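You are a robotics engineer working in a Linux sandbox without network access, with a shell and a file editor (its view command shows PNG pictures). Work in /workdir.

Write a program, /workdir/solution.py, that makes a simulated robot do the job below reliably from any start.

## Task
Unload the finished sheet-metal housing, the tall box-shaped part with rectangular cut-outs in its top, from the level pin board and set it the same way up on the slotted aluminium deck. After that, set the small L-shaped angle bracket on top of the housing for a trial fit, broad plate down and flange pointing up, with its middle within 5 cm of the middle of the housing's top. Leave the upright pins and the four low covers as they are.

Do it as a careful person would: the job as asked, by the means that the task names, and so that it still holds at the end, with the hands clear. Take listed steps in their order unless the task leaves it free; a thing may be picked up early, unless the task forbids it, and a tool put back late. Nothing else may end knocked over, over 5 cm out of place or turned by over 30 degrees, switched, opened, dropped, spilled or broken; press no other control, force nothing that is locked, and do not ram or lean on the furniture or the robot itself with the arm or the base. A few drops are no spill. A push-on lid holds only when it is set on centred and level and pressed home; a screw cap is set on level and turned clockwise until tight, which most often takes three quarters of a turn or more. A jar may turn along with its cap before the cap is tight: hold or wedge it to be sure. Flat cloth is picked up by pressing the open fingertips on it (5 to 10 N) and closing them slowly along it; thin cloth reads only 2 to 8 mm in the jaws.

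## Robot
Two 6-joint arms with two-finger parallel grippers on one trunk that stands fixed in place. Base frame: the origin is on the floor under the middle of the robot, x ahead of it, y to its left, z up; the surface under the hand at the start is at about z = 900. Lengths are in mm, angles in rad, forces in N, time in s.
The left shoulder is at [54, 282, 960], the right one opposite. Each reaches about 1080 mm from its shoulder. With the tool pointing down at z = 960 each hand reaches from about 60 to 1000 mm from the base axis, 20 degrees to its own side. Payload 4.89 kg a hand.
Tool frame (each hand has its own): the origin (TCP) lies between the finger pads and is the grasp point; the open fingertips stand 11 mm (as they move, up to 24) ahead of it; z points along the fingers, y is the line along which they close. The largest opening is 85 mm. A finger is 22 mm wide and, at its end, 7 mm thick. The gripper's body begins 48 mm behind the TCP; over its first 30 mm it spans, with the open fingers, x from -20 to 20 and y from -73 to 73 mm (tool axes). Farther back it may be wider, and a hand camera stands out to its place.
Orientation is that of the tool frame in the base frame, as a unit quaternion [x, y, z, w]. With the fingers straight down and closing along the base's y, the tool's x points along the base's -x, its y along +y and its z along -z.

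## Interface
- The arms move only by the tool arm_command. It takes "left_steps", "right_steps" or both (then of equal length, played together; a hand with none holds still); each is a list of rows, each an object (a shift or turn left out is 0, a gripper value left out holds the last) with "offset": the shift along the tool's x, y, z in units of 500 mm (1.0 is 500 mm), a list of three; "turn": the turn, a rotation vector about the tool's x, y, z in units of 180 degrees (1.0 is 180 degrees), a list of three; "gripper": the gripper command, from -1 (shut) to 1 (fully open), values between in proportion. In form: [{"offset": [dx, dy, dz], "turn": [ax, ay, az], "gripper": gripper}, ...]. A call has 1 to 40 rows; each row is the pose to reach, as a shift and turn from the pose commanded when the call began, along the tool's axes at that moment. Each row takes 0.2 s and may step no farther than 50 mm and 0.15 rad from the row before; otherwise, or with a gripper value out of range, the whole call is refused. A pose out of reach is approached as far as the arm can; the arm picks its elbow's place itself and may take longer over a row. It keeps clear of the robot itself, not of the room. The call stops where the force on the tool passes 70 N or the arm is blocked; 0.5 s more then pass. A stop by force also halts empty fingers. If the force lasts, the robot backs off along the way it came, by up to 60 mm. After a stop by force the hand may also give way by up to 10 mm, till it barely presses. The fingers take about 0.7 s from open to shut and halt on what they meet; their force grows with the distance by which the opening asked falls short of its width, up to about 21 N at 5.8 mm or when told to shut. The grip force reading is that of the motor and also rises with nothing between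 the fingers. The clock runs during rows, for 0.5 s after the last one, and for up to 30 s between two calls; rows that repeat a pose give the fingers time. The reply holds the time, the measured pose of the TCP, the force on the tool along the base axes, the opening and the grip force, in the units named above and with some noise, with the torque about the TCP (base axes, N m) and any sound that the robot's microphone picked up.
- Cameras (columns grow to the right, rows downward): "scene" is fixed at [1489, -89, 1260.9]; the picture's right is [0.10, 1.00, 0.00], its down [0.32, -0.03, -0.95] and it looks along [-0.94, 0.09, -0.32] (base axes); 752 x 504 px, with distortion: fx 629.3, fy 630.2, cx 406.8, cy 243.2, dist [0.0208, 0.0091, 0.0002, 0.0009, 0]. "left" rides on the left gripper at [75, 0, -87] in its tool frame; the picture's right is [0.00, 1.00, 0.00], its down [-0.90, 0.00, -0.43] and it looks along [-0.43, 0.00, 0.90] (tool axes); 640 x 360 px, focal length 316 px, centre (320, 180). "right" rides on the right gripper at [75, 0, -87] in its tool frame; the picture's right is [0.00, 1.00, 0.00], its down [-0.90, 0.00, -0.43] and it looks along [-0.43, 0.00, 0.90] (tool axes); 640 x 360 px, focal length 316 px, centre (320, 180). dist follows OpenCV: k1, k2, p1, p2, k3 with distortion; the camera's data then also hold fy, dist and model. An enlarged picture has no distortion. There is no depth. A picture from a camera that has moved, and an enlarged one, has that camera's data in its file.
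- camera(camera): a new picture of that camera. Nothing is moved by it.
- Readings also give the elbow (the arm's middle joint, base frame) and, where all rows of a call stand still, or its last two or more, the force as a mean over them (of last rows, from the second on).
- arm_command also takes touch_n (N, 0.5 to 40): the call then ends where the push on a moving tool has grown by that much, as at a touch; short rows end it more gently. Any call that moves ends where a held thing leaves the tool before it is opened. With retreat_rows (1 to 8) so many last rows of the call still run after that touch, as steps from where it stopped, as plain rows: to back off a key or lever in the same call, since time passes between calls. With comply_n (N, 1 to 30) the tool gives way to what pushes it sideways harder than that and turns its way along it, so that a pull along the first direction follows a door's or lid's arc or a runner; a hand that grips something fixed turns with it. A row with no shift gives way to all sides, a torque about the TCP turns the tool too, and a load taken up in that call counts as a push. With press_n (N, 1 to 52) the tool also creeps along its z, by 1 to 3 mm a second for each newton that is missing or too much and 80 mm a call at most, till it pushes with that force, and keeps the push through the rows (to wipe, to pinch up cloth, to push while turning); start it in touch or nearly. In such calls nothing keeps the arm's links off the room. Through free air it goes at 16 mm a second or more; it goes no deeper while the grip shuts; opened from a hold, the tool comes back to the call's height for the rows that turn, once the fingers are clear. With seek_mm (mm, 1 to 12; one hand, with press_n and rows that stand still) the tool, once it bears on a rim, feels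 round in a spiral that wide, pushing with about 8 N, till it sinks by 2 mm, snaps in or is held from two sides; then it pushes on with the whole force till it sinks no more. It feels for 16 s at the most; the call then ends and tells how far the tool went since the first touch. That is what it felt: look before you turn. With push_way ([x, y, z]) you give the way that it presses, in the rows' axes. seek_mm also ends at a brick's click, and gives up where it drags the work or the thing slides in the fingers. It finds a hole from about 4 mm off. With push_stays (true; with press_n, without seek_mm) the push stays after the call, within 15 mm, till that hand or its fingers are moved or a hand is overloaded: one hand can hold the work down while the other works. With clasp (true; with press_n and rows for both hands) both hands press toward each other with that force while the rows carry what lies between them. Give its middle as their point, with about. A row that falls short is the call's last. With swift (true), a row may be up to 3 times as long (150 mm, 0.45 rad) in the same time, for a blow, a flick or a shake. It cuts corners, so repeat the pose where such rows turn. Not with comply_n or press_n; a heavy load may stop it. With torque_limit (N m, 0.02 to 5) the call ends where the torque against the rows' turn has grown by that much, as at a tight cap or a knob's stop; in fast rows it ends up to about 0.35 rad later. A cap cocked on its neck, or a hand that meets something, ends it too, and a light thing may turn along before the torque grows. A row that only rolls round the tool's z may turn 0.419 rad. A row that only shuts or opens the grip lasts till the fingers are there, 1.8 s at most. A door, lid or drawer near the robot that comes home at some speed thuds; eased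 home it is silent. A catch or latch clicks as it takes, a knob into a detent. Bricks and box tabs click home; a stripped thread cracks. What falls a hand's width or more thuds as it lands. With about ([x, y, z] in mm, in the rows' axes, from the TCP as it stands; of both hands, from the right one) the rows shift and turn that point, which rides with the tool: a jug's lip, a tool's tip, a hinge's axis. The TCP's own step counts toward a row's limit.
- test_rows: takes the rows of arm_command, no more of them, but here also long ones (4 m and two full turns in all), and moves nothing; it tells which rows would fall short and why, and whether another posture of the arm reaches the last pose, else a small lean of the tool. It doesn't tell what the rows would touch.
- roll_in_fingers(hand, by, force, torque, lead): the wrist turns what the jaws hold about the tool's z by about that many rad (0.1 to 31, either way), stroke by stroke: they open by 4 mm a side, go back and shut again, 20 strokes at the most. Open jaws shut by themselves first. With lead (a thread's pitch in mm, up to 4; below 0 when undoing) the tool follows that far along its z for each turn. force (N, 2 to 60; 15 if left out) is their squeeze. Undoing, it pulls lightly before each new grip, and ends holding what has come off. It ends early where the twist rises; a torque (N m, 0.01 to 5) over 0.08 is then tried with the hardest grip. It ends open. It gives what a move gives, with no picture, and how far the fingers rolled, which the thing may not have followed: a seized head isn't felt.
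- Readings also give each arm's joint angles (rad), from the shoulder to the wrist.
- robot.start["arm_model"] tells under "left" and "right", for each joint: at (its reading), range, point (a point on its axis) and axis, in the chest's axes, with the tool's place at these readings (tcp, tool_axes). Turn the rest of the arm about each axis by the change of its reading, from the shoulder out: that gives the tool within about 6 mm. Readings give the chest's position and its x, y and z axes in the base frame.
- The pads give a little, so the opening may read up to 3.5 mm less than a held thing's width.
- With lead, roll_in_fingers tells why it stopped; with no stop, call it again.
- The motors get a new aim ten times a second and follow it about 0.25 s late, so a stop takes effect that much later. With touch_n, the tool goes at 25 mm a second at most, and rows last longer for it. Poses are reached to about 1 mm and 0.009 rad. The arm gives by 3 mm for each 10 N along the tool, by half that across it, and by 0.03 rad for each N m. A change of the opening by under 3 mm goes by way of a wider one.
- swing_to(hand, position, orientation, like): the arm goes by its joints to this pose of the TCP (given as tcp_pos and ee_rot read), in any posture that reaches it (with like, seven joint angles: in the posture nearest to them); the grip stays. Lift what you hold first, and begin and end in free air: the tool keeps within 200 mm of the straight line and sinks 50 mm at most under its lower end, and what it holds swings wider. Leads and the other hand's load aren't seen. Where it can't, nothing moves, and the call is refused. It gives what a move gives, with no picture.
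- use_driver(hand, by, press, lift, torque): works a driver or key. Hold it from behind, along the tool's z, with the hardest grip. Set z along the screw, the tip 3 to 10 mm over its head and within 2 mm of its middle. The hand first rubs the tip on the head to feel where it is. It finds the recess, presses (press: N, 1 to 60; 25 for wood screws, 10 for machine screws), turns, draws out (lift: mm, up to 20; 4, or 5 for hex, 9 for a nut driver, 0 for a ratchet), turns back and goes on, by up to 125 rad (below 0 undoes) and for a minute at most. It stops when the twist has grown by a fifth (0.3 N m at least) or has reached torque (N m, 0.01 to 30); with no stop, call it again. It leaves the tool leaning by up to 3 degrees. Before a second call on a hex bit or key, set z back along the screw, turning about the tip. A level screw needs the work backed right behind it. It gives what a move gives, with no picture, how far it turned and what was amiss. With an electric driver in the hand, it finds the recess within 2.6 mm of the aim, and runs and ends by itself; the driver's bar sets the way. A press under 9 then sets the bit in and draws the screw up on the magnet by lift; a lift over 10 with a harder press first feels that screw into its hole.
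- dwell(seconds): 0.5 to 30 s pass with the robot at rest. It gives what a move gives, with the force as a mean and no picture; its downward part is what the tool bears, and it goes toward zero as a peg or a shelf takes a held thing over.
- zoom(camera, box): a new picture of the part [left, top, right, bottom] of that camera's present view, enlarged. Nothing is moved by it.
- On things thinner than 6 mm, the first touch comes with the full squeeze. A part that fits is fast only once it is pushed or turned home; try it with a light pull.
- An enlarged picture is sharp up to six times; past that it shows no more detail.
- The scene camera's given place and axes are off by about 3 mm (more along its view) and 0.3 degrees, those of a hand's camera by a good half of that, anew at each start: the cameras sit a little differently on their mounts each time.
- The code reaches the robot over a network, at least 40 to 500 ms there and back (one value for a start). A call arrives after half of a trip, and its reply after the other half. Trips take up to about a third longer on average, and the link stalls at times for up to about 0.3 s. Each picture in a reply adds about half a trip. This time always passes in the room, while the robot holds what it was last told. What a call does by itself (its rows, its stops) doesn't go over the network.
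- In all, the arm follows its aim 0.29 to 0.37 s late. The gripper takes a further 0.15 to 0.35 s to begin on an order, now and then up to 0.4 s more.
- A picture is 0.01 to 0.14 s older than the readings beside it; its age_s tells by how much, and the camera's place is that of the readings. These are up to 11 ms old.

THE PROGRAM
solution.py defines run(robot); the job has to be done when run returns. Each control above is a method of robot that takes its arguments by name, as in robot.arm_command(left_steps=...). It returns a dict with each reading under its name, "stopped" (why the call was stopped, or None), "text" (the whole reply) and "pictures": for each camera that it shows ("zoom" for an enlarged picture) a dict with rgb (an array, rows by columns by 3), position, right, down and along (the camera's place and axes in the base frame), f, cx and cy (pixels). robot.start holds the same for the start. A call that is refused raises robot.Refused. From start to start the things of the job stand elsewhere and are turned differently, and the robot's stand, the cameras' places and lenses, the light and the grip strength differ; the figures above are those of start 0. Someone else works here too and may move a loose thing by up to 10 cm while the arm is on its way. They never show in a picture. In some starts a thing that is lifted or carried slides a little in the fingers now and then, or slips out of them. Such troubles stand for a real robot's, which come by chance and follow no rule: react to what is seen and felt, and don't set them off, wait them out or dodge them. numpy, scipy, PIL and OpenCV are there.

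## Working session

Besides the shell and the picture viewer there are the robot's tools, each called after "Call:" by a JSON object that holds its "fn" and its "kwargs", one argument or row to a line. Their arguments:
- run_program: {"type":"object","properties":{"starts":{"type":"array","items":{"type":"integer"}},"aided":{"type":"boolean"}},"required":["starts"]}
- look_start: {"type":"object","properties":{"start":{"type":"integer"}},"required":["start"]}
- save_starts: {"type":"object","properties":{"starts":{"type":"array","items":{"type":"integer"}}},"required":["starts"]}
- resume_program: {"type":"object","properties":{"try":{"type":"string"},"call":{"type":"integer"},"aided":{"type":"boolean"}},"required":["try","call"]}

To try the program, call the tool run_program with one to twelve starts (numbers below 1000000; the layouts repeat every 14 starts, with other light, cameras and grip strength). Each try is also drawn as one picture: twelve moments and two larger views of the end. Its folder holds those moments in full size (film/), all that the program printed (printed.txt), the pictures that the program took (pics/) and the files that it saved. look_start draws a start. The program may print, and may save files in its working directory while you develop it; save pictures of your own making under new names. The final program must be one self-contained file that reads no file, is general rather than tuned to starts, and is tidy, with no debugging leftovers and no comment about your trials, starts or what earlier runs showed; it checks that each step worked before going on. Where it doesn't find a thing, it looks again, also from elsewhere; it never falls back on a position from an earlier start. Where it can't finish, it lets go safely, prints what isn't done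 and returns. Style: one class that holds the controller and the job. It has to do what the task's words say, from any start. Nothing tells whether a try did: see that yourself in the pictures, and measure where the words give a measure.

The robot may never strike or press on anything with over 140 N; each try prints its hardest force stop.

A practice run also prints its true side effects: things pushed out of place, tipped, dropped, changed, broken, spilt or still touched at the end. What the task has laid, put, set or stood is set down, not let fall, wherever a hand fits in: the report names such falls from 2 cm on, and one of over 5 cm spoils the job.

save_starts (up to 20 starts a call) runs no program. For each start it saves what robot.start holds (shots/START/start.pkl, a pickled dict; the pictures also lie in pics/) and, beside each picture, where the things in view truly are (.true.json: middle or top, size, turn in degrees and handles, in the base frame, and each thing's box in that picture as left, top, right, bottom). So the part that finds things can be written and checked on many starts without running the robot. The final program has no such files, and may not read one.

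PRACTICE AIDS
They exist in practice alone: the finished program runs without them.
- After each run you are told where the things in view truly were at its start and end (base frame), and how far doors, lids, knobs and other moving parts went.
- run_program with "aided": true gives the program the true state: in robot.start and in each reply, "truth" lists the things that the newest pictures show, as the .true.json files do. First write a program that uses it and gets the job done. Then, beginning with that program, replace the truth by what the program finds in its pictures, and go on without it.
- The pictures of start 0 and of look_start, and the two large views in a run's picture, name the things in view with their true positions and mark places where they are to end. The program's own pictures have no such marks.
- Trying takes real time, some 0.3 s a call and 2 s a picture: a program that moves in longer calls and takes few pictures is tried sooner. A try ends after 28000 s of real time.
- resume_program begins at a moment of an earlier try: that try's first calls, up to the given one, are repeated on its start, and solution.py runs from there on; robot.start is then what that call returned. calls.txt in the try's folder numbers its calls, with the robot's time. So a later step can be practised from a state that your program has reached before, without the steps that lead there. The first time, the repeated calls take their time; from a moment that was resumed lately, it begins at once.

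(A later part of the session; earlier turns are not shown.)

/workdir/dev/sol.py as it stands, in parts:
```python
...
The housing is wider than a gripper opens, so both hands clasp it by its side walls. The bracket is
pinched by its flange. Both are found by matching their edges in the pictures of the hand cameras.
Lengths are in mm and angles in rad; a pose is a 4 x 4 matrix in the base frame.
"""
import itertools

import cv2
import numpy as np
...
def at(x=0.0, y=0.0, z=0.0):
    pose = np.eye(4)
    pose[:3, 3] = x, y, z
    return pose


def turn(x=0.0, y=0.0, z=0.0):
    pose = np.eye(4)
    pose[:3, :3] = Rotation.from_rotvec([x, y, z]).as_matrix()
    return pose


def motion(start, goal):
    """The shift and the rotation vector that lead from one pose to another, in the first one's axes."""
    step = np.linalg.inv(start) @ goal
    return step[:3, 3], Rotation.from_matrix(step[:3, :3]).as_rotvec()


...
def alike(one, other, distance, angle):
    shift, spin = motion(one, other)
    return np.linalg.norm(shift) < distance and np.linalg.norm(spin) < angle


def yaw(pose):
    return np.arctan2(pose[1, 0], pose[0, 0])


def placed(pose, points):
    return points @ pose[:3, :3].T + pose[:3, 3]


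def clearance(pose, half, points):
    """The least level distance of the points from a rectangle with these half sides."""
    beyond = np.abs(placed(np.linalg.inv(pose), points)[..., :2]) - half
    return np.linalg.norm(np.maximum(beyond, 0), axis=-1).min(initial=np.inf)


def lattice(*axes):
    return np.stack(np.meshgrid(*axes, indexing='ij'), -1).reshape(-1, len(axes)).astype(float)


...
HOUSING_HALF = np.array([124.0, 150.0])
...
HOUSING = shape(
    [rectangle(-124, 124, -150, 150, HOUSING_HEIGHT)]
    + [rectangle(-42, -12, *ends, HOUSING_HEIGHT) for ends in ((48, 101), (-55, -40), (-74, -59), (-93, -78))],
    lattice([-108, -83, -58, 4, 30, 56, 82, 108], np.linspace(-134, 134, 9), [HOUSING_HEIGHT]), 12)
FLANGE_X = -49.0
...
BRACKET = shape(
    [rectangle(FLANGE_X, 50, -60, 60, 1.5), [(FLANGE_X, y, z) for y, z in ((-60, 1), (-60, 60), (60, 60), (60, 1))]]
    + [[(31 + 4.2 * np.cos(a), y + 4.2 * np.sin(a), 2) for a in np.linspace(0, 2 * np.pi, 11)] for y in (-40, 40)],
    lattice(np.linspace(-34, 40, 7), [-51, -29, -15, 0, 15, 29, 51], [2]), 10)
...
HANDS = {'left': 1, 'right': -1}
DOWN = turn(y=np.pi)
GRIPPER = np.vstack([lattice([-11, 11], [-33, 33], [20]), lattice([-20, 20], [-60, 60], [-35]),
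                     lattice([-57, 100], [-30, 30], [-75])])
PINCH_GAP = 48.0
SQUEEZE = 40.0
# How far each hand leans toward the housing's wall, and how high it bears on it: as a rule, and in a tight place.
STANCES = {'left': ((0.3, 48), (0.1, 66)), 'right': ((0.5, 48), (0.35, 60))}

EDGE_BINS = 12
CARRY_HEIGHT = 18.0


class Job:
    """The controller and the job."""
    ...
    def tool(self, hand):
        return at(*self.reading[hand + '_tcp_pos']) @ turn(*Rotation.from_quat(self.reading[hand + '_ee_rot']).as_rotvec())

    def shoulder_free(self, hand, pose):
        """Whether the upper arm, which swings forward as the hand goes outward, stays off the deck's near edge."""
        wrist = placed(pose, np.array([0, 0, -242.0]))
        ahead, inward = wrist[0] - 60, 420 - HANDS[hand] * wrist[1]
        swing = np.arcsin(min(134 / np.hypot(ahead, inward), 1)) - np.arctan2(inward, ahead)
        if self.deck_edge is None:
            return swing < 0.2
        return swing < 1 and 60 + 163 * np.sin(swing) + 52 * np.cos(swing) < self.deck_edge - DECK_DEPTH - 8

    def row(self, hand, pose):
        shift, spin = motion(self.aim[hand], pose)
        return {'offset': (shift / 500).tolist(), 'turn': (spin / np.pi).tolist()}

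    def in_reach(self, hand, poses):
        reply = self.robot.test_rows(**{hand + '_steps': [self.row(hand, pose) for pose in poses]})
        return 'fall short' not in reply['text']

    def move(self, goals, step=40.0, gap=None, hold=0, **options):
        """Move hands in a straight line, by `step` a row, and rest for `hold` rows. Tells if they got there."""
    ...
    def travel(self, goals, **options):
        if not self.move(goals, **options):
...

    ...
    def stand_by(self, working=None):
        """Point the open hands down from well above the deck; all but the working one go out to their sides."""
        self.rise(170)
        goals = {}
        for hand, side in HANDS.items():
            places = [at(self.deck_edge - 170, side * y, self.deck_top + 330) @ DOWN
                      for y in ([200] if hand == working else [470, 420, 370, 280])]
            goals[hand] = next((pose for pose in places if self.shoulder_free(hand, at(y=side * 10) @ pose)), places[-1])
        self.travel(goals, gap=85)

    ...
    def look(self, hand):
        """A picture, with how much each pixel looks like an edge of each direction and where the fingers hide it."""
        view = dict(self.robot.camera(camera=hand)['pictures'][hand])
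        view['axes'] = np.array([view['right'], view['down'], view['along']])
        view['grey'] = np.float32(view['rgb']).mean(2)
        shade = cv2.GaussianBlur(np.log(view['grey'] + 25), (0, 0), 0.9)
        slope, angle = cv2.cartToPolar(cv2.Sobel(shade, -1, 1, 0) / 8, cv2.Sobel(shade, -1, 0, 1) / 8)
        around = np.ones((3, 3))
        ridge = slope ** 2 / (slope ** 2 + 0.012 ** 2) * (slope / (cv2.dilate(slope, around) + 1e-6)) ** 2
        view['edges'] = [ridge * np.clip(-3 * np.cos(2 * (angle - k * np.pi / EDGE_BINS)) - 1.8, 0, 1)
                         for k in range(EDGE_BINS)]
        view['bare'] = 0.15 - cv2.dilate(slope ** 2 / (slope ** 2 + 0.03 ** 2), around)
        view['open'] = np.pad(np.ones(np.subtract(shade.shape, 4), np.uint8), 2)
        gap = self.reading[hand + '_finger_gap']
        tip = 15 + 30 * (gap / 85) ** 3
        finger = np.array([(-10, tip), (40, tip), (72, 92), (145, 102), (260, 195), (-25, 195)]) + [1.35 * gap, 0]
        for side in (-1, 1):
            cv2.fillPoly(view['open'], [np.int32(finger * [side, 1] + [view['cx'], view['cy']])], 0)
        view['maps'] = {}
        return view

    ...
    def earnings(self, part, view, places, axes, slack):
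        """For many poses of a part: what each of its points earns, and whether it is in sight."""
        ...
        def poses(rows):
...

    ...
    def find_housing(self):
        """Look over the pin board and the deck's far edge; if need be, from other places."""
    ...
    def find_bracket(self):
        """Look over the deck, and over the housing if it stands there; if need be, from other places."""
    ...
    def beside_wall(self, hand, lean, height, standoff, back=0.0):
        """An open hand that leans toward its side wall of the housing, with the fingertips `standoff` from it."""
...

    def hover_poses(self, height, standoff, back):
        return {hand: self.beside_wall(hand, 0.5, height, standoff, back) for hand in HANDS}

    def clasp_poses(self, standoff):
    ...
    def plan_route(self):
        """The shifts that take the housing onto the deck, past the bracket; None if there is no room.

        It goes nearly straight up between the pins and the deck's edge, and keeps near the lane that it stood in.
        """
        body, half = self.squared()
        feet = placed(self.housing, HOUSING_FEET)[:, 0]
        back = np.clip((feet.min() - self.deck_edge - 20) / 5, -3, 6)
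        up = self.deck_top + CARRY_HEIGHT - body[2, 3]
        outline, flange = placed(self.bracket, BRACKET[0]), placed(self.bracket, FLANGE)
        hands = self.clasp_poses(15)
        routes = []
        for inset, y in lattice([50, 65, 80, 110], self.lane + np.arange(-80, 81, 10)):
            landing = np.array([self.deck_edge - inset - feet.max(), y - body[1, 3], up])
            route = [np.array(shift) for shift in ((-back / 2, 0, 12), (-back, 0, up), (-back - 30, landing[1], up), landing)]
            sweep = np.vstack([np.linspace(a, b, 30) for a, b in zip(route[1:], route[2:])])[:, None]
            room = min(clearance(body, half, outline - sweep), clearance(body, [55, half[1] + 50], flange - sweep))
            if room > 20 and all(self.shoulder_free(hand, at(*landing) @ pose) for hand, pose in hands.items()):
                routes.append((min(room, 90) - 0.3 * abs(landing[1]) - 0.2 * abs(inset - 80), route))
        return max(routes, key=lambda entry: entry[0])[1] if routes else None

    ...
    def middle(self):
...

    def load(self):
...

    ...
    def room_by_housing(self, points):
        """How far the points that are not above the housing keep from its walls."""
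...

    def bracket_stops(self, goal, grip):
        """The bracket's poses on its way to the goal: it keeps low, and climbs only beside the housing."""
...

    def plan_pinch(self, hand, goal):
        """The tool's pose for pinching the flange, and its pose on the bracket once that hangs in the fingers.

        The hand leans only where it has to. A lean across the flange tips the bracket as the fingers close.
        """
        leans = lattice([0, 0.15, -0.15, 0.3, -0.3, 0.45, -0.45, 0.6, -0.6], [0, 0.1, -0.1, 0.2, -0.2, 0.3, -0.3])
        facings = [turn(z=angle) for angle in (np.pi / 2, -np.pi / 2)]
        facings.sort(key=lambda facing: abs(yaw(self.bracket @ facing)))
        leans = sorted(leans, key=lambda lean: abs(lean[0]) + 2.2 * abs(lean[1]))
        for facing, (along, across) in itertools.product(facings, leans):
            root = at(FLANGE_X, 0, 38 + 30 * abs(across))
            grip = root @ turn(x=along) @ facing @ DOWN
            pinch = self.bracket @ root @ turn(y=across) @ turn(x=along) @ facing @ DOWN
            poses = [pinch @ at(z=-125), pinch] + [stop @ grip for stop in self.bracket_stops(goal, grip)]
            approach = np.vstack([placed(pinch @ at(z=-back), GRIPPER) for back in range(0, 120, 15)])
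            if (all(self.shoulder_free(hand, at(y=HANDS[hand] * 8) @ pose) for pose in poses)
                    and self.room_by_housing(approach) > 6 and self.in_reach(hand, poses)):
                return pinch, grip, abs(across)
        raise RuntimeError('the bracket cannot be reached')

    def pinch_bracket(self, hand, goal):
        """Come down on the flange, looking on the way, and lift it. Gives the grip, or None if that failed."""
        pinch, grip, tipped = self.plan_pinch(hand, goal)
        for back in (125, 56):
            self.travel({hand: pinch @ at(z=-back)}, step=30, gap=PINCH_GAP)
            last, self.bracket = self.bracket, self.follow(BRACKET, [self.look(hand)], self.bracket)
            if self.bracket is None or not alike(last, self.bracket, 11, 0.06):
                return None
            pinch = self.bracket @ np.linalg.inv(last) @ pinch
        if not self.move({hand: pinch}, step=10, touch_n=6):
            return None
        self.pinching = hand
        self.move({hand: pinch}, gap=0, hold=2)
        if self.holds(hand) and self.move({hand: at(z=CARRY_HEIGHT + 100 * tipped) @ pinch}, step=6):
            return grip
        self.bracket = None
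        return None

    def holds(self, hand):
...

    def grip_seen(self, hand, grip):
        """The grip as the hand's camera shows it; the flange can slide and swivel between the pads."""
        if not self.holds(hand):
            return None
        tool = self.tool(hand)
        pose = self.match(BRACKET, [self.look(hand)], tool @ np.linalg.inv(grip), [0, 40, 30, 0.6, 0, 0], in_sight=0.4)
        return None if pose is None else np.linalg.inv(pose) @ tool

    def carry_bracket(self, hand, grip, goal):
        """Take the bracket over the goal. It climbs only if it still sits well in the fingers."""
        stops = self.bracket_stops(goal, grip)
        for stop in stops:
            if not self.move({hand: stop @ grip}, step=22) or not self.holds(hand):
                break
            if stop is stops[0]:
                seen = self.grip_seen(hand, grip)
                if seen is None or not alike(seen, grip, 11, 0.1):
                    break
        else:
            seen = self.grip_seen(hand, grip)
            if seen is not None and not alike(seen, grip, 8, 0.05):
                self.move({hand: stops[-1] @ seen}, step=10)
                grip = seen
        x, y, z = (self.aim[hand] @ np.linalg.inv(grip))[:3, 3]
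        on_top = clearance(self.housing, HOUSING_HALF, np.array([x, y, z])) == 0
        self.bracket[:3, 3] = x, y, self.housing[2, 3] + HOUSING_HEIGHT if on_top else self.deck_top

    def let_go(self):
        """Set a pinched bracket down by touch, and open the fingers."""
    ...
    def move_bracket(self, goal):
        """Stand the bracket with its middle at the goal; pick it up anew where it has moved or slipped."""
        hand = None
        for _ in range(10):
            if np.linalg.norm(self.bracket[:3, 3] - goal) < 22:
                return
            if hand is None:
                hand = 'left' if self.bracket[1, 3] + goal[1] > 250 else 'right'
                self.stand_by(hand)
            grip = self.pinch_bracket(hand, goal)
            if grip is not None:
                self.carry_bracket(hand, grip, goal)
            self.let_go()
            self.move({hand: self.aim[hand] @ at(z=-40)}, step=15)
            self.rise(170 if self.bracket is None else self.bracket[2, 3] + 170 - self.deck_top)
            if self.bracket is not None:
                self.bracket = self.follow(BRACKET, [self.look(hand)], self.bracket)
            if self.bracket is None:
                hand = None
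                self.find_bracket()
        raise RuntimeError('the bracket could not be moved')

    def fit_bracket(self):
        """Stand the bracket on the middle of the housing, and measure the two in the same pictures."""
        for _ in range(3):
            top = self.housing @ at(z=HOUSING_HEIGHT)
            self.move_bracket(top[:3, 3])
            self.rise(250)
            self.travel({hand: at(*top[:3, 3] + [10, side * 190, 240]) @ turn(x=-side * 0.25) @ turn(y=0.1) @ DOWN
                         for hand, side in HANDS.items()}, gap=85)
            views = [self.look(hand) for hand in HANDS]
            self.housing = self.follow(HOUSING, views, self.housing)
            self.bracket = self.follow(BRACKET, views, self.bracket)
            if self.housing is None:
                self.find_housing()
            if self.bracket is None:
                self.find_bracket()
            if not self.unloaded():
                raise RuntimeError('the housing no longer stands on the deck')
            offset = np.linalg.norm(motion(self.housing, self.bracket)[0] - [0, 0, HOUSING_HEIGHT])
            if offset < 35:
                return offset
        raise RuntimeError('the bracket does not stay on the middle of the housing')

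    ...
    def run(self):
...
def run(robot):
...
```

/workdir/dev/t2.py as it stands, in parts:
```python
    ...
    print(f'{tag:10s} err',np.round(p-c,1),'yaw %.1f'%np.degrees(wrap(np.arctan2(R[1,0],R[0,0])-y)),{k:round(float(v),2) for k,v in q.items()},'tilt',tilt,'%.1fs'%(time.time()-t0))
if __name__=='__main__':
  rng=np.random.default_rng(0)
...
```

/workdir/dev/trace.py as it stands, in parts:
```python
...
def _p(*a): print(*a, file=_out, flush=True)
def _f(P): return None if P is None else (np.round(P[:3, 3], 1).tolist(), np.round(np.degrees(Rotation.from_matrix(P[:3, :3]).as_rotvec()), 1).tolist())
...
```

```bash
cd /workdir/dev; python3 - <<'E'
s=open('sol.py').read()
def rep(a,b):
    global s
    assert s.count(a)==1,(s.count(a),a)
    s=s.replace(a,b)
rep('''    def row(self, hand, pose):''','''    def first_free(self, hand, poses):
        """The first of the poses that leaves the upper arm room to spare, else the last."""
        return next((pose for pose in poses if self.shoulder_free(hand, at(y=HANDS[hand] * 10) @ pose)), poses[-1])

    def row(self, hand, pose):''')
rep('''            places = [at(self.deck_edge - 170, side * y, self.deck_top + 330) @ DOWN
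                      for y in ([200] if hand == working else [470, 420, 370, 280])]
            goals[hand] = next((pose for pose in places if self.shoulder_free(hand, at(y=side * 10) @ pose)), places[-1])
''','''            goals[hand] = self.first_free(hand, [at(self.deck_edge - 170, side * y, self.deck_top + 330) @ DOWN
                                                 for y in ([200] if hand == working else [470, 420, 370, 280])])
''')
rep('''        return {hand: self.beside_wall(hand, 0.5, height, standoff, back) for hand in HANDS}
''','''        return {hand: self.first_free(hand, [self.beside_wall(hand, lean, height, standoff, back)
                                             for lean in (0.5, 0.35, 0.2, 0.05)]) for hand in HANDS}
''')
rep('''            self.travel({hand: at(*top[:3, 3] + [10, side * 190, 240]) @ turn(x=-side * 0.25) @ turn(y=0.1) @ DOWN
                         for hand, side in HANDS.items()}, gap=85)
''','''            self.move({hand: self.first_free(hand, [at(*top[:3, 3] + [10, side * y, 240]) @ turn(x=-side * 0.25)
                                                    @ turn(y=0.1) @ DOWN for y in (190, 140)])
                       for hand, side in HANDS.items()}, gap=85)
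''')
rep("[0, 40, 30, 0.6, 0, 0], in_sight=0.4)","[4, 40, 30, 0.6, 0, 0], in_sight=0.4)")
rep("if seen is None or not alike(seen, grip, 11, 0.1):","if not self.holds(hand) or seen is not None and not alike(seen, grip, 11, 0.1):")
rep('''        hand = None
        for _ in range(10):''','''        hand = None
        for _ in range(20):''')
open('sol.py','w').write(s)
E
cat > mock.py <<'E'
"""Kinematic mock: ideal perception, analytic reach; finds planning failures on random layouts."""
import sys,io,contextlib,collections,numpy as np,cv2
import sol
from sol import *
def reach(hand,P):
    s=HANDS[hand]; z=P[:3,2]; W=P[:3,3]-242*z; d=W[:2]-[60,s*420]; r=np.hypot(*d)
    if r<140: return -1
    q=np.arctan2(d[1],d[0])+s*np.arcsin(134/r); u=np.array([np.cos(q),np.sin(q),0]); n=np.array([-u[1],u[0],0])
    a=np.cross(n,z); a/=np.linalg.norm(a); a*=np.sign(a@u)
    C=W-100*a-[60,s*420,960]; D=np.hypot(C@u,C[2])
    return min(816.5-D,D-150)
class Rob:
    class Refused(Exception): pass
    def __init__(s,c):
        s.c=c; s.T={'left':at(530,265,1196)@DOWN,'right':at(505,-242,1152)@DOWN}; s.gap=dict(left=85,right=85)
        s.edge=c['dx']+252; s.H=at(c['dx']+429,c['lane'],825)@turn(z=0.0); s.B=at(c['dx']+c['bx'],c['lane']+c['by'],900)@turn(z=c['byaw'])
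        s.held=None; s.load=0; s.start=s.rd(); s.short=[]; s.n=0; s.nh=c['nh']; s.nb=c['nb']; s.minroom=1e9
    def rd(s,stop=None):
        r={'stopped':stop,'text':''}
        for h,P in s.T.items():
            r[h+'_tcp_pos']=P[:3,3].copy(); r[h+'_ee_rot']=Rotation.from_matrix(P[:3,:3]).as_quat(); r[h+'_force']=[0,0,-s.load/2]; r[h+'_finger_gap']=s.gap[h]
        return r
    def pose(s,h,row): return s.T[h]@at(*np.array(row['offset'])*500)@turn(*np.array(row['turn'])*np.pi)
    def test_rows(s,**k):
        (n,rows),=k.items(); h=n[:-6]
        return {'text':'fall short' if min(reach(h,s.pose(h,r)) for r in rows)<0 else ''}
    def arm_command(s,left_steps=None,right_steps=None,clasp=False,touch_n=None,**k):
        s.n+=1; mid=(s.T['left']+s.T['right'])[:3,3]/2; stop=None
        for h,rows in (('left',left_steps),('right',right_steps)):
            if not rows: continue
            P=s.pose(h,rows[-1]); m=min(reach(h,s.pose(h,r)) for r in rows)
            if m<0:
                s.short.append((sys._getframe(2).f_code.co_name,h,round(m))); P=at(x=min(reach(h,P),0))@P
            if s.held and s.held[0]==h:
                B=P@s.held[1]; sup=s.H[2,3]+85 if clearance(s.H,HOUSING_HALF,B[:3,3])==0 else 900
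                if touch_n and B[2,3]<sup: P=at(z=sup-B[2,3])@P; stop='touch'
                s.B=P@s.held[1]
            s.T[h]=P
            if 'gripper' in rows[-1]:
                s.gap[h]=(rows[-1]['gripper']+1)*42.5
                if s.gap[h]<1 and np.linalg.norm(placed(np.linalg.inv(s.B),P[:3,3])-[FLANGE_X,0,40])<15: s.gap[h]=2; s.held=(h,np.linalg.inv(P)@s.B)
                elif s.held and s.held[0]==h: s.held=None; s.B=at(*s.B[:3,3])@turn(z=yaw(s.B))
        if clasp:
            s.H=at(*(s.T['left']+s.T['right'])[:3,3]/2-mid)@s.H; sup=900 if s.H[0,3]<s.edge else 825
            s.load=8.7 if s.H[2,3]>sup else 0
            s.minroom=min(s.minroom,clearance(s.H,HOUSING_HALF,placed(s.B,BRACKET[0])))
        if s.nh is not None and min(P[2,3] for P in s.T.values())<960 and s.T['left'][0,3]>s.edge: s.H=at(*s.nh[:2])@s.H@turn(z=s.nh[2]); s.nh=None
        if s.nb is not None and not s.held and any(np.linalg.norm(P[:3,3]-s.B[:3,3])<130 for P in s.T.values()):
            B=at(*s.nb[:2])@s.B@turn(z=s.nb[2]); s.nb=None; p=placed(B,BRACKET[0])
            if clearance(s.H,HOUSING_HALF,p)>s.c['gap'] and abs(p[:,0]-s.c['dx']).max()<250: s.B=B
        return s.rd(stop)
_open={}
class J(Job):
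    def look(s,hand):
        P=s.tool(hand); A=np.array([[0,1,0],[-.9026,0,-.4305],[-.4305,0,.9026]])@P[:3,:3].T; gap=round(s.reading[hand+'_finger_gap'])
        if gap not in _open:
            class C: camera=staticmethod(lambda camera:{'pictures':{camera:dict(rgb=np.zeros((360,640,3)),right=A[0],down=A[1],along=A[2],cx=320,cy=180)}})
            r,s.robot=s.robot,C; _open[gap]=Job.look(s,hand)['open']; s.robot=r
        return dict(position=placed(P,np.array([75,0,-87.])),axes=A,f=316,cx=320,cy=180,open=_open[gap])
    Z=np.zeros((13,360,640),np.float32)
    def evidence(s,v,k): return s.Z
    def far_edge(s,v): return s.robot.edge
    def match(s,part,views,guess,spans,in_sight=0.6):
        T=s.robot.H if part is HOUSING else s.robot.B; sh,sp=motion(guess,T)
        if (np.abs(sh)>np.array(spans[:3])+[8,8,14]).any() or abs(sp[2])>spans[5]+.1: return None
        seen=np.vstack([s.earnings(part,v,T[None,:3,3],T[None,:3,:3],1)[1] for v in views]).any(0).mean()
        return T.copy() if seen>=in_sight else None
def case(i):
    r=np.random.default_rng(i); a=r.uniform(-np.pi,np.pi); d=r.uniform(30,100)
    return dict(dx=r.choice([410,460,510]),lane=r.choice([13,63,113]),bx=r.uniform(-180,195),by=r.uniform(-480,-150),byaw=r.uniform(-np.pi,np.pi),gap=15,
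      nh=(r.uniform(-41,0),r.uniform(-97,97),r.uniform(-.04,.04)) if r.random()<.5 else None,nb=(d*np.cos(a),d*np.sin(a),r.uniform(-.3,.3)) if r.random()<.5 else None)
def one(i,cls=J):
    c=case(i); R=Rob(c); o=io.StringIO()
    with contextlib.redirect_stdout(o): j=cls(R); j.run()
    return c,R,o.getvalue().strip()
if __name__=='__main__':
    cnt=collections.Counter(); sh=collections.Counter(); ex=collections.defaultdict(list); N=[]
    for i in range(int(sys.argv[1]),int(sys.argv[2])):
        c,R,t=one(i); k=t[:4] if t.startswith('Done') else t[t.index('('):]; cnt[k]+=1; N.append(R.n)
        if k!='Done': ex[k].append((i,int(c['dx']),int(c['lane']),round(c['bx']),round(c['by']),round(np.degrees(c['byaw'])),c['nh'] and np.round(c['nh'][:2]).tolist(),np.round(R.B[:2,3]).tolist(),np.round(R.H[:2,3]).tolist()))
        for x in R.short: sh[x[:2]]=min(sh[x[:2]],x[2])
        if R.minroom<10: print('close',i,R.minroom)
    print(cnt,sh,np.percentile(N,[50,90,99,100]))
    for k,v in ex.items():
        print(k)
        for x in v[:14]: print('  ',x)
E
export OMP_NUM_THREADS=1; time python3 mock.py 0 200
```

```text
Counter({'Done': 199, '(the bracket cannot be reached).': 1}) Counter({('rise', 'right'): -29}) [42.  49.1 58.  61. ]
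(the bracket cannot be reached).
   (15, 410, 63, -163, -291, -127, None, [277.0, -147.0], [458.0, 63.0])
real	0m53.513s
user	0m53.456s
sys	0m0.040s
```

```bash
cd /workdir/dev; export OMP_NUM_THREADS=1; (python3 mock.py 200 1200 > m_a.txt &  python3 mock.py 1200 2200 > m_b.txt; wait); cat m_a.txt m_b.txt
```

```text
Counter({'Done': 985, '(a move through free air fell short).': 7, '(the bracket cannot be reached).': 7, '(the housing could not be carried over).': 1}) Counter({('fit_bracket', 'right'): -4, ('move_bracket', 'right'): -6, ('rise', 'right'): -45}) [42.   49.   57.01 63.  ]
(a move through free air fell short).
   (225, 410, 113, -94, -263, 146, [-11.0, -29.0], [316.0, -150.0], [483.0, 123.0])
   (546, 410, 63, 13, -247, 179, [-23.0, 94.0], [423.0, -184.0], [483.0, 123.0])
   (747, 410, 113, -116, -178, 13, [-35.0, 6.0], [294.0, -65.0], [483.0, 123.0])
   (794, 410, 113, 177, -306, -100, [-29.0, -60.0], [587.0, -193.0], [483.0, 123.0])
   (806, 410, 63, -16, -266, -24, [-26.0, -97.0], [394.0, -203.0], [484.0, 123.0])
   (914, 410, 63, 9, -206, 7, [-3.0, -57.0], [419.0, -143.0], [483.0, 123.0])
   (1003, 410, 63, 68, -232, 80, [-17.0, 91.0], [460.0, -213.0], [486.0, 123.0])
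(the bracket cannot be reached).
   (250, 410, 13, -95, -472, 118, [-19.0, 62.0], [315.0, -459.0], [453.0, 73.0])
   (311, 410, 63, 83, -435, 106, None, [452.0, -429.0], [458.0, 63.0])
   (434, 410, 13, 2, -478, -108, [-24.0, 44.0], [403.0, -541.0], [455.0, 53.0])
   (679, 410, 13, -141, -426, 95, None, [269.0, -413.0], [458.0, 13.0])
   (826, 410, 13, 21, -468, 53, None, [431.0, -455.0], [458.0, 13.0])
   (848, 410, 13, -129, -466, 77, [-27.0, -74.0], [281.0, -453.0], [453.0, -57.0])
   (849, 410, 13, -155, -191, -169, None, [296.0, -139.0], [488.0, 13.0])
(the housing could not be carried over).
   (1163, 410, 113, 4, -249, 103, [-16.0, 97.0], [414.0, -136.0], [823.0, 210.0])
Counter({'Done': 984, '(the bracket cannot be reached).': 8, '(a move through free air fell short).': 8}) Counter({('fit_bracket', 'right'): -4, ('move_bracket', 'right'): -5, ('rise', 'right'): -45}) [42. 50. 57. 92.]
(the bracket cannot be reached).
   (1206, 410, 63, 191, -469, 99, [-24.0, -45.0], [560.0, -488.0], [453.0, 23.0])
   (1226, 410, 13, -177, -471, 5, [-23.0, -48.0], [233.0, -458.0], [458.0, -37.0])
   (1239, 510, 113, -142, -188, -169, [-30.0, -66.0], [368.0, -75.0], [583.0, 53.0])
   (1340, 410, 13, -136, -439, 38, None, [274.0, -426.0], [458.0, 13.0])
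   (1497, 410, 13, -32, -447, 78, None, [378.0, -434.0], [458.0, 13.0])
   (1647, 410, 13, 122, -472, 78, [-22.0, -44.0], [532.0, -459.0], [455.0, -27.0])
   (1962, 410, 63, -92, -425, 66, None, [295.0, -393.0], [458.0, 63.0])
   (2096, 410, 63, -19, -445, 102, [-38.0, -14.0], [336.0, -461.0], [453.0, 53.0])
(a move through free air fell short).
   (1405, 410, 113, -93, -227, 111, [-31.0, 44.0], [317.0, -114.0], [486.0, 123.0])
   (1419, 410, 113, 12, -261, 150, [-16.0, 1.0], [422.0, -148.0], [484.0, 123.0])
   (1441, 410, 113, -3, -319, -104, [-20.0, -30.0], [407.0, -206.0], [483.0, 123.0])
   (1662, 410, 63, 165, -221, 12, [-31.0, -26.0], [575.0, -158.0], [485.0, 123.0])
   (1668, 410, 113, 28, -315, 160, [-36.0, -61.0], [438.0, -202.0], [484.0, 123.0])
   (1690, 410, 63, -81, -257, 130, [-16.0, -8.0], [329.0, -194.0], [485.0, 123.0])
   (2012, 410, 63, -73, -203, 105, [-23.0, -84.0], [337.0, -140.0], [486.0, 123.0])
   (2176, 410, 113, 60, -336, -127, [-17.0, 68.0], [470.0, -223.0], [485.0, 123.0])
```

```bash
cd /workdir/dev; python3 - <<'E'
import glob,re,numpy as np
for d in sorted(glob.glob('../runs/0*_start*')):
    try: L=open(d+'/trace.txt').read().split('\n')
    except: continue
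    prev=None
    for i,l in enumerate(L):
        if l.startswith('move carry_bracket'): prev=None
        m=re.match(r'   match B \d \(\[(.*?)\], \[(.*?)\]\)',l)
        if m and not L[i-1].startswith('move carry_b'):
            p=np.array(eval(m[1])+(eval(m[2])[2],))
            if prev is not None and np.hypot(*(p-prev)[:2])>15: print(d[8:],prev.round(),(p-prev).round(),L[i-1][5:22])
            prev=p
E
cat > mock2.py <<'E'
import mock,json,glob,sys,runpy
from mock import *
Ls=[]
for s in range(14):
    t={x['name']:x for x in json.load(open(glob.glob(f'../shots/{s}/pics/*scene*.true.json')[0]))['things']}
    h=t['bent metal housing']['centre']; b=t['bent angle bracket']; Ls.append((h[0]-429,h[1],b['centre'][0]-h[0]+429,b['centre'][1]-h[1],np.radians(b['yaw'])))
c0=mock.case
def case(i):
    c=c0(i); c.update(zip(('dx','lane','bx','by','byaw'),Ls[i%14])); return c
src=open('mock.py').read().split("if __name__=='__main__':")[1]
mock.case=case
exec('if 1:'+src,vars(mock))
E
export OMP_NUM_THREADS=1; (python3 mock2.py 0 700 > m_a.txt &  python3 mock2.py 700 1400 > m_b.txt; wait); cat m_a.txt m_b.txt
```

```text
009_start6 [ 448. -251.  900.  -10.] [ 62. -24.   7.  -4.] pinch_bracket t 1
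009_start6 [ 510. -275.  906.  -14.] [24. -8. -1.  2.] rise t 109.4 ok  
010_start106 [ 408. -100.  904.  -68.] [  4. -56.  -2.  -1.] pinch_bracket t 9
010_start108 [ 606. -390.  897.   69.] [-15.  35.   2.   2.] pinch_bracket t 8
Counter({'Done': 685, '(a move through free air fell short).': 8, '(the bracket cannot be reached).': 7}) Counter({('travel', 'right'): -6, ('carry', 'right'): -8}) [42. 48. 58. 67.]
(a move through free air fell short).
   (58, 410, 63, 16, -232, -31, [-35.0, 5.0], [426.0, -169.0], [483.0, 123.0])
   (170, 410, 63, 16, -232, -31, [-39.0, 31.0], [426.0, -169.0], [486.0, 123.0])
   (184, 410, 63, 16, -232, -31, [-25.0, -52.0], [426.0, -169.0], [486.0, 123.0])
   (198, 410, 63, 16, -232, -31, [-34.0, -46.0], [426.0, -169.0], [483.0, 123.0])
   (422, 410, 63, 16, -232, -31, [-9.0, 51.0], [426.0, -169.0], [483.0, 123.0])
   (436, 410, 63, 16, -232, -31, [-19.0, -96.0], [426.0, -169.0], [484.0, 123.0])
   (618, 410, 63, 16, -232, -31, [-35.0, -36.0], [426.0, -169.0], [483.0, 123.0])
   (660, 410, 63, 16, -232, -31, [-9.0, 48.0], [426.0, -169.0], [483.0, 123.0])
(the bracket cannot be reached).
   (92, 460, 63, -52, -165, -68, [-41.0, 27.0], [436.0, -81.0], [533.0, 143.0])
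   (140, 460, 13, -109, -214, -128, [-32.0, -64.0], [387.0, -137.0], [532.0, 83.0])
   (204, 460, 63, -52, -165, -68, [-30.0, 91.0], [493.0, -82.0], [520.0, 143.0])
   (294, 460, 13, -109, -214, -128, None, [392.0, -147.0], [538.0, 73.0])
   (332, 410, 63, 194, -452, 69, None, [547.0, -450.0], [458.0, 63.0])
   (388, 410, 63, 194, -452, 69, None, [572.0, -473.0], [458.0, 63.0])
   (672, 460, 13, -109, -214, -128, None, [408.0, -154.0], [538.0, 73.0])
Counter({'Done': 694, '(the bracket cannot be reached).': 3, '(a move through free air fell short).': 3}) Counter({('rise', 'right'): -17}) [42.   48.   58.01 77.  ]
(the bracket cannot be reached).
   (724, 410, 63, 194, -452, 69, None, [528.0, -439.0], [458.0, 63.0])
   (990, 410, 63, 194, -452, 69, [-10.0, -75.0], [557.0, -432.0], [456.0, -7.0])
   (1046, 410, 63, 194, -452, 69, [-5.0, 30.0], [530.0, -435.0], [454.0, 93.0])
(a move through free air fell short).
   (842, 410, 63, 16, -232, -31, [-34.0, -5.0], [426.0, -169.0], [484.0, 123.0])
   (870, 410, 63, 16, -232, -31, [-8.0, -68.0], [426.0, -169.0], [484.0, 123.0])
   (1206, 410, 63, 16, -232, -31, [-24.0, -45.0], [426.0, -169.0], [483.0, 123.0])
```

```bash
cd /workdir/dev; grep -h "   pinch (" ../runs/0*/trace.txt | sed 's/.*lean//' | sort | uniq -c | sort -rn | head -12; python3 - <<'E'
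s=open('sol.py').read()
def rep(a,b):
    global s
    assert s.count(a)==1,(s.count(a),a)
    s=s.replace(a,b)
i=s.index("    def plan_pinch"); j=s.index("    def pinch_bracket")
s=s[:i]+'''    def plan_pinch(self, hand, goal):
        """The tool's pose for pinching the flange, and its pose on the bracket once that hangs in the fingers.

        The hand leans, or takes the flange askew or off its middle, only where it has to. As the fingers close,
        a lean across the flange tips the bracket and a skew turns it.
        """
        facings = sorted((np.pi / 2, -np.pi / 2), key=lambda facing: abs(yaw(self.bracket @ turn(z=facing))))
        ways = lattice([0, 1], np.linspace(-0.6, 0.6, 9), np.linspace(-0.3, 0.3, 7), np.linspace(-0.5, 0.5, 5), [0, 35, -35])
        for flip, along, across, skew, aside in ways[np.argsort(np.abs(ways) @ [1.5, 1, 2.2, 1.3, 0.01])]:
            root = at(FLANGE_X, aside, 38 + 30 * abs(across))
            stance = turn(x=along) @ turn(z=facings[int(flip)]) @ DOWN
            grip, pinch = root @ stance, self.bracket @ root @ turn(z=skew) @ turn(y=across) @ stance
            swept = [placed(pinch @ at(z=-back), GRIPPER) for back in range(0, 120, 15)]
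            swept.append(placed(pinch @ np.linalg.inv(grip), BRACKET[0]))
            poses = [pinch @ at(z=-125), pinch]
            if self.room_by_housing(np.vstack(swept)) > 6 and all(self.shoulder_free(hand, pose, 8) for pose in poses):
                stops = [stop @ grip for stop in self.bracket_stops(goal, grip)]
                if all(self.shoulder_free(hand, pose, 8) for pose in stops) and self.in_reach(hand, poses + stops):
                    return pinch, grip, abs(across)
        raise RuntimeError('the bracket cannot be reached')

'''+s[j:]
rep("import itertools\n\n","")
rep('''    def shoulder_free(self, hand, pose):
        """Whether the upper arm, which swings forward as the hand goes outward, stays off the deck's near edge."""
        wrist = placed(pose, np.array([0, 0, -242.0]))
        ahead, inward = wrist[0] - 60, 420 - HANDS[hand] * wrist[1]
''','''    def shoulder_free(self, hand, pose, spare=0.0):
        """Whether the upper arm, which swings forward as the hand goes outward, stays off the deck's near edge."""
        wrist = placed(pose, np.array([0, 0, -242.0]))
        ahead, inward = wrist[0] - 60, 420 - spare - HANDS[hand] * wrist[1]
''')
rep("if self.shoulder_free(hand, at(y=HANDS[hand] * 10) @ pose))","if self.shoulder_free(hand, pose, 10))")
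rep("all(self.shoulder_free(hand, at(*landing) @ pose) for","all(self.shoulder_free(hand, at(*landing) @ pose, 8) for")
open('sol.py','w').write(s)
E
export OMP_NUM_THREADS=1; (python3 mock2.py 0 1400 > m_a.txt &  python3 mock.py 200 1600 > m_b.txt; wait); cat m_a.txt m_b.txt
```

```text
     30  [0.0, 0.0, -1.0] 0.0
     21  [0.0, -0.0, -1.0] 0.0
      2  [-0.04, -0.09, -1.0] 0.1
      1  [-0.06, -0.29, -0.96] 0.0
      1  [-0.03, -0.15, -0.99] 0.0
Counter({'Done': 1384, '(the bracket could not be moved).': 14, '(the bracket cannot be reached).': 2}) Counter({('travel', 'right'): -6, ('carry', 'right'): -8, ('rise', 'right'): -17}) [ 42.    51.    64.74 261.  ]
(the bracket could not be moved).
   (7, 460, 63, -101, -248, -97, [-7.0, 58.0], [425.0, -119.0], [508.0, 143.0])
   (92, 460, 63, -52, -165, -68, [-41.0, 27.0], [436.0, -81.0], [533.0, 143.0])
   (140, 460, 13, -109, -214, -128, [-32.0, -64.0], [387.0, -137.0], [532.0, 83.0])
   (210, 460, 13, -109, -214, -128, [-22.0, 60.0], [365.0, -124.0], [537.0, 83.0])
   (294, 460, 13, -109, -214, -128, None, [392.0, -147.0], [538.0, 73.0])
   (399, 460, 63, -101, -248, -97, [-19.0, 9.0], [392.0, -113.0], [507.0, 143.0])
   (456, 460, 63, -52, -165, -68, [-8.0, -19.0], [468.0, -114.0], [517.0, 143.0])
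   (546, 460, 13, -109, -214, -128, [-23.0, 94.0], [345.0, -135.0], [518.0, 93.0])
   (553, 460, 63, -101, -248, -97, None, [378.0, -113.0], [508.0, 143.0])
   (672, 460, 13, -109, -214, -128, None, [408.0, -154.0], [538.0, 73.0])
   (722, 460, 63, -52, -165, -68, [-22.0, -28.0], [501.0, -116.0], [518.0, 143.0])
   (812, 460, 13, -109, -214, -128, None, [398.0, -174.0], [538.0, 73.0])
   (876, 460, 63, -52, -165, -68, None, [450.0, -116.0], [538.0, 143.0])
   (1253, 460, 63, -101, -248, -97, [-7.0, -68.0], [373.0, -96.0], [503.0, 143.0])
(the bracket cannot be reached).
   (204, 460, 63, -52, -165, -68, [-30.0, 91.0], [493.0, -82.0], [520.0, 143.0])
   (388, 410, 63, 194, -452, 69, None, [438.0, 76.0], [458.0, 63.0])
Counter({'Done': 1384, '(the bracket could not be moved).': 8, '(the bracket cannot be reached).': 7, '(the housing could not be carried over).': 1}) Counter({('fit_bracket', 'right'): -4, ('move_bracket', 'right'): -5, ('rise', 'right'): -45}) [ 42.  50.  61. 269.]
(the bracket cannot be reached).
   (250, 410, 13, -95, -472, 118, [-19.0, 62.0], [293.0, -532.0], [453.0, 73.0])
   (434, 410, 13, 2, -478, -108, [-24.0, 44.0], [403.0, -541.0], [455.0, 53.0])
   (679, 410, 13, -141, -426, 95, None, [481.0, 21.0], [458.0, 13.0])
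   (826, 410, 13, 21, -468, 53, None, [496.0, -503.0], [458.0, 13.0])
   (848, 410, 13, -129, -466, 77, [-27.0, -74.0], [281.0, -453.0], [453.0, -57.0])
   (849, 410, 13, -155, -191, -169, None, [296.0, -139.0], [488.0, 13.0])
   (1497, 410, 13, -32, -447, 78, None, [378.0, -434.0], [458.0, 13.0])
(the bracket could not be moved).
   (587, 510, 113, -55, -161, -124, None, [455.0, -48.0], [588.0, 193.0])
   (727, 410, 13, -34, -473, 175, None, [438.0, -523.0], [458.0, 13.0])
   (1151, 460, 63, -34, -179, -106, None, [426.0, -116.0], [538.0, 143.0])
   (1226, 410, 13, -177, -471, 5, [-23.0, -48.0], [233.0, -458.0], [458.0, -37.0])
   (1239, 510, 113, -142, -188, -169, [-30.0, -66.0], [368.0, -75.0], [583.0, 53.0])
   (1340, 410, 13, -136, -439, 38, None, [274.0, -426.0], [458.0, 13.0])
   (1441, 410, 113, -3, -319, -104, [-20.0, -30.0], [458.0, -150.0], [483.0, 113.0])
   (1527, 510, 13, -28, -179, -105, None, [482.0, -166.0], [588.0, 93.0])
(the housing could not be carried over).
   (1163, 410, 113, 4, -249, 103, [-16.0, 97.0], [414.0, -136.0], [823.0, 210.0])
```

```bash
cd /workdir/dev; python3 - <<'E'
s=open('mock.py').read()
a="np.linalg.norm(placed(np.linalg.inv(s.B),P[:3,3])-[FLANGE_X,0,40])<15: s.gap[h]=2; s.held=(h,np.linalg.inv(P)@s.B)"
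b="""(np.abs(placed(np.linalg.inv(s.B),P[:3,3])-[FLANGE_X,0,40])<[10,50,15]).all():
                    G=np.linalg.inv(P)@s.B; n=G[:3,0]; w=np.cross(n,[0,np.sign(n[1]),0]); k=np.linalg.norm(w)
                    s.gap[h]=2; s.held=(h,turn(*w*np.arcsin(k)/max(k,1e-9))@G)"""
assert a in s
s=s.replace(a,b)
s=s.replace("s.held=None; s.B=at","s.held=None; s.B=at")
open('mock.py','w').write(s)
E
export OMP_NUM_THREADS=1; cat > m3.py <<'E'
import sys,mock
from mock import *
def go(ids):
  for i in ids:
    P=[]
    class K(J):
        def plan_pinch(s,h,g):
            r=J.plan_pinch(s,h,g); d=np.linalg.inv(s.bracket)@r[0]@np.linalg.inv(r[1])
            P.append((h[0],np.round(r[1][1,3]),np.round(Rotation.from_matrix(d[:3,:3]).as_rotvec(),2).tolist(),round(float(r[1][1,2]),2))); return r
    c,R,t=one(i,K); print(i,t[-34:],len(P),P[:3],R.B[:3,3].round(),R.H[:2,3].round())
go([250,434,679,826,848,849,1497,587,727,1151,1226,1239,1340,1441,1527,1163])
src=open('mock2.py').read().split("src=")[0]; exec(src); mock.case=case
go([7,92,140,210,294,399,456,546,553,204,388])
E
python3 m3.py
```

```text
250 g (the bracket cannot be reached). 1 [('r', np.float64(-35.0), [-0.0, 0.3, 0.0], 0.56)] [ 293. -532.  900.] [453.  73.]
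434 g (the bracket cannot be reached). 1 [('r', np.float64(0.0), [0.0, -0.3, -0.0], 0.0)] [ 403. -541.  900.] [455.  53.]
679 t 0 mm from the middle of its top. 1 [('r', np.float64(0.0), [-0.07, 0.29, 0.5], 0.56)] [458.  13. 983.] [458.  13.]
826 g (the bracket cannot be reached). 1 [('r', np.float64(35.0), [0.02, 0.1, -0.5], -0.56)] [ 496. -503.  900.] [458.  13.]
848 g (the bracket cannot be reached). 0 [] [ 281. -453.  900.] [453. -57.]
849 g (the bracket cannot be reached). 1 [('r', np.float64(0.0), [0.0, -0.0, -0.0], 0.15)] [ 296. -139.  900.] [488.  13.]
1497 g (the bracket cannot be reached). 0 [] [ 378. -434.  900.] [458.  13.]
587 t 0 mm from the middle of its top. 1 [('r', np.float64(35.0), [-0.0, 0.1, -0.0], 0.15)] [588. 193. 983.] [588. 193.]
727 t 0 mm from the middle of its top. 2 [('r', np.float64(0.0), [0.0, -0.0, -0.0], 0.43), ('r', np.float64(-35.0), [-0.0, 0.0, -0.0], 0.56)] [458.  13. 983.] [458.  13.]
1151 t 0 mm from the middle of its top. 1 [('r', np.float64(35.0), [0.0, 0.0, -0.0], 0.0)] [538. 143. 983.] [538. 143.]
1226 t 0 mm from the middle of its top. 1 [('r', np.float64(35.0), [0.0, 0.0, 0.0], -0.56)] [458. -37. 983.] [458. -37.]
1239 t 0 mm from the middle of its top. 1 [('r', np.float64(-35.0), [-0.0, 0.3, 0.0], 0.0)] [583.  53. 983.] [583.  53.]
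1340 t 0 mm from the middle of its top. 1 [('r', np.float64(35.0), [-0.0, 0.3, -0.0], -0.43)] [458.  13. 983.] [458.  13.]
1441 t 0 mm from the middle of its top. 2 [('r', np.float64(0.0), [0.0, 0.0, 0.0], 0.0), ('r', np.float64(0.0), [0.0, 0.1, 0.0], 0.0)] [483. 113. 983.] [483. 113.]
1527 t 0 mm from the middle of its top. 1 [('r', np.float64(35.0), [0.0, 0.0, 0.0], 0.0)] [588.  93. 983.] [588.  93.]
1163 ousing could not be carried over). 0 [] [ 414. -136.  900.] [823. 210.]
7 t 0 mm from the middle of its top. 2 [('r', np.float64(0.0), [0.0, 0.0, -0.0], 0.0), ('r', np.float64(35.0), [0.0, 0.0, -0.0], 0.0)] [508. 143. 983.] [508. 143.]
92 t 0 mm from the middle of its top. 2 [('r', np.float64(0.0), [0.0, 0.0, 0.0], 0.0), ('r', np.float64(-35.0), [0.0, -0.2, 0.0], 0.15)] [533. 143. 983.] [533. 143.]
140 t 0 mm from the middle of its top. 2 [('r', np.float64(0.0), [-0.0, 0.0, 0.0], 0.0), ('r', np.float64(-35.0), [-0.0, 0.0, 0.5], 0.0)] [532.  83. 983.] [532.  83.]
210 t 0 mm from the middle of its top. 2 [('r', np.float64(0.0), [-0.0, 0.0, 0.0], 0.0), ('r', np.float64(-35.0), [0.0, -0.0, 0.0], 0.0)] [537.  83. 983.] [537.  83.]
294 t 0 mm from the middle of its top. 2 [('r', np.float64(0.0), [-0.0, 0.0, 0.0], 0.0), ('r', np.float64(-35.0), [-0.0, -0.0, 0.25], 0.3)] [538.  73. 983.] [538.  73.]
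399 t 0 mm from the middle of its top. 2 [('r', np.float64(0.0), [0.0, 0.0, -0.0], 0.0), ('r', np.float64(35.0), [-0.0, 0.0, -0.0], -0.15)] [507. 143. 983.] [507. 143.]
456 t 0 mm from the middle of its top. 2 [('r', np.float64(0.0), [0.0, 0.0, 0.0], 0.0), ('r', np.float64(-35.0), [-0.0, 0.0, 0.0], 0.0)] [517. 143. 983.] [517. 143.]
546 t 0 mm from the middle of its top. 2 [('r', np.float64(0.0), [-0.0, 0.0, 0.0], 0.0), ('r', np.float64(35.0), [0.0, -0.0, -0.0], 0.0)] [518.  93. 983.] [518.  93.]
553 t 0 mm from the middle of its top. 2 [('r', np.float64(0.0), [0.0, 0.0, -0.0], 0.0), ('r', np.float64(35.0), [0.0, 0.0, -0.0], 0.0)] [508. 143. 983.] [508. 143.]
204 g (the bracket cannot be reached). 1 [('r', np.float64(0.0), [0.0, 0.0, 0.0], 0.0)] [493. -82. 900.] [520. 143.]
388 t 0 mm from the middle of its top. 2 [('r', np.float64(0.0), [0.0, 0.2, 0.0], -0.0), ('r', np.float64(0.0), [0.05, 0.2, -0.5], -0.56)] [458.  63. 983.] [458.  63.]
```

```bash
cd /workdir; python3 - <<'E'
s=open('dev/sol.py').read()
def rep(a,b):
    global s
    assert s.count(a)==1,(s.count(a),a)
    s=s.replace(a,b)
rep('''        ways = lattice([0, 1], np.linspace(-0.6, 0.6, 9), np.linspace(-0.3, 0.3, 7), np.linspace(-0.5, 0.5, 5), [0, 35, -35])
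        for flip, along, across, skew, aside in ways[np.argsort(np.abs(ways) @ [1.5, 1, 2.2, 1.3, 0.01])]:
''','''        for flip, along, across, skew, aside in PINCHES:
''')
rep('''PINCH_GAP = 48.0
SQUEEZE = 40.0
''','''SQUEEZE = 40.0
''')
rep('''
EDGE_BINS = 12
''','''PINCH_GAP = 48.0
# Ways to pinch the flange, the plainest first: the hand flipped, leaning along it and across it, askew, off its middle.
PINCHES = sorted(lattice([0, 1], np.linspace(-0.6, 0.6, 9), np.linspace(-0.3, 0.3, 7), np.linspace(-0.5, 0.5, 5),
                         [0, 35, -35]), key=lambda way: np.abs(way) @ [1.5, 1, 2.2, 1.3, 0.01])

EDGE_BINS = 12
''')
open('dev/sol.py','w').write(s)
E
cat > dev/ways.py <<'E'

# ==== practice only: force each way of pinching ====
def _ways(self):
    global PINCHES
    self.find_housing(); self.find_bracket(); self.deck_top = self.bracket[2, 3]
    for i, w in enumerate([(0,0,0,0,35),(0,0,0,.5,0),(0,0,0,-.5,-35),(0,0,.3,0,0),(0,0,-.3,0,0),(0,.6,0,0,0),(0,-.6,0,0,0),
              (0,.6,.3,.5,35),(0,-.6,-.3,-.5,-35),(0,-.6,.3,.5,35),(0,.6,-.3,.5,-35)]):
        PINCHES = [w]; _p('WAY', w); goal = [560, -250 + 70 * (i % 2), self.deck_top]
        try: self.move_bracket(goal); _p('RES', goal, _f(self.bracket))
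        except RuntimeError as e: _p('RES', e); self.let_go(); self.find_bracket()
Job.run = _ways
E
cat dev/sol.py dev/trace.py dev/ways.py > solution.py
```

```text
(no output)
```

Call:
{"fn": "run_program", "kwargs": {
  "starts": [11]
}}

```text
start 11: the program ran to its end; ended at 1648 s after 1079 calls; force stops 0; side effects: none; picture: runs/014_start11/film.png
truly, at the start (base frame, mm): bent metal housing middle [939.0, 113.0, 867.0], turned 90.0 degrees; slotted aluminium deck top [510.0, 230.0, 900.0], turned 90.0 degrees; bent angle bracket middle [660.0, -124.0, 930.0], turned -30.0 degrees
truly, at the end (base frame, mm): bent metal housing middle [939.0, 113.0, 867.0], turned 90.0 degrees; slotted aluminium deck top [510.0, 230.0, 900.0], turned 90.0 degrees; bent angle bracket middle [562.0, -248.0, 930.0], turned -19.0 degrees
```

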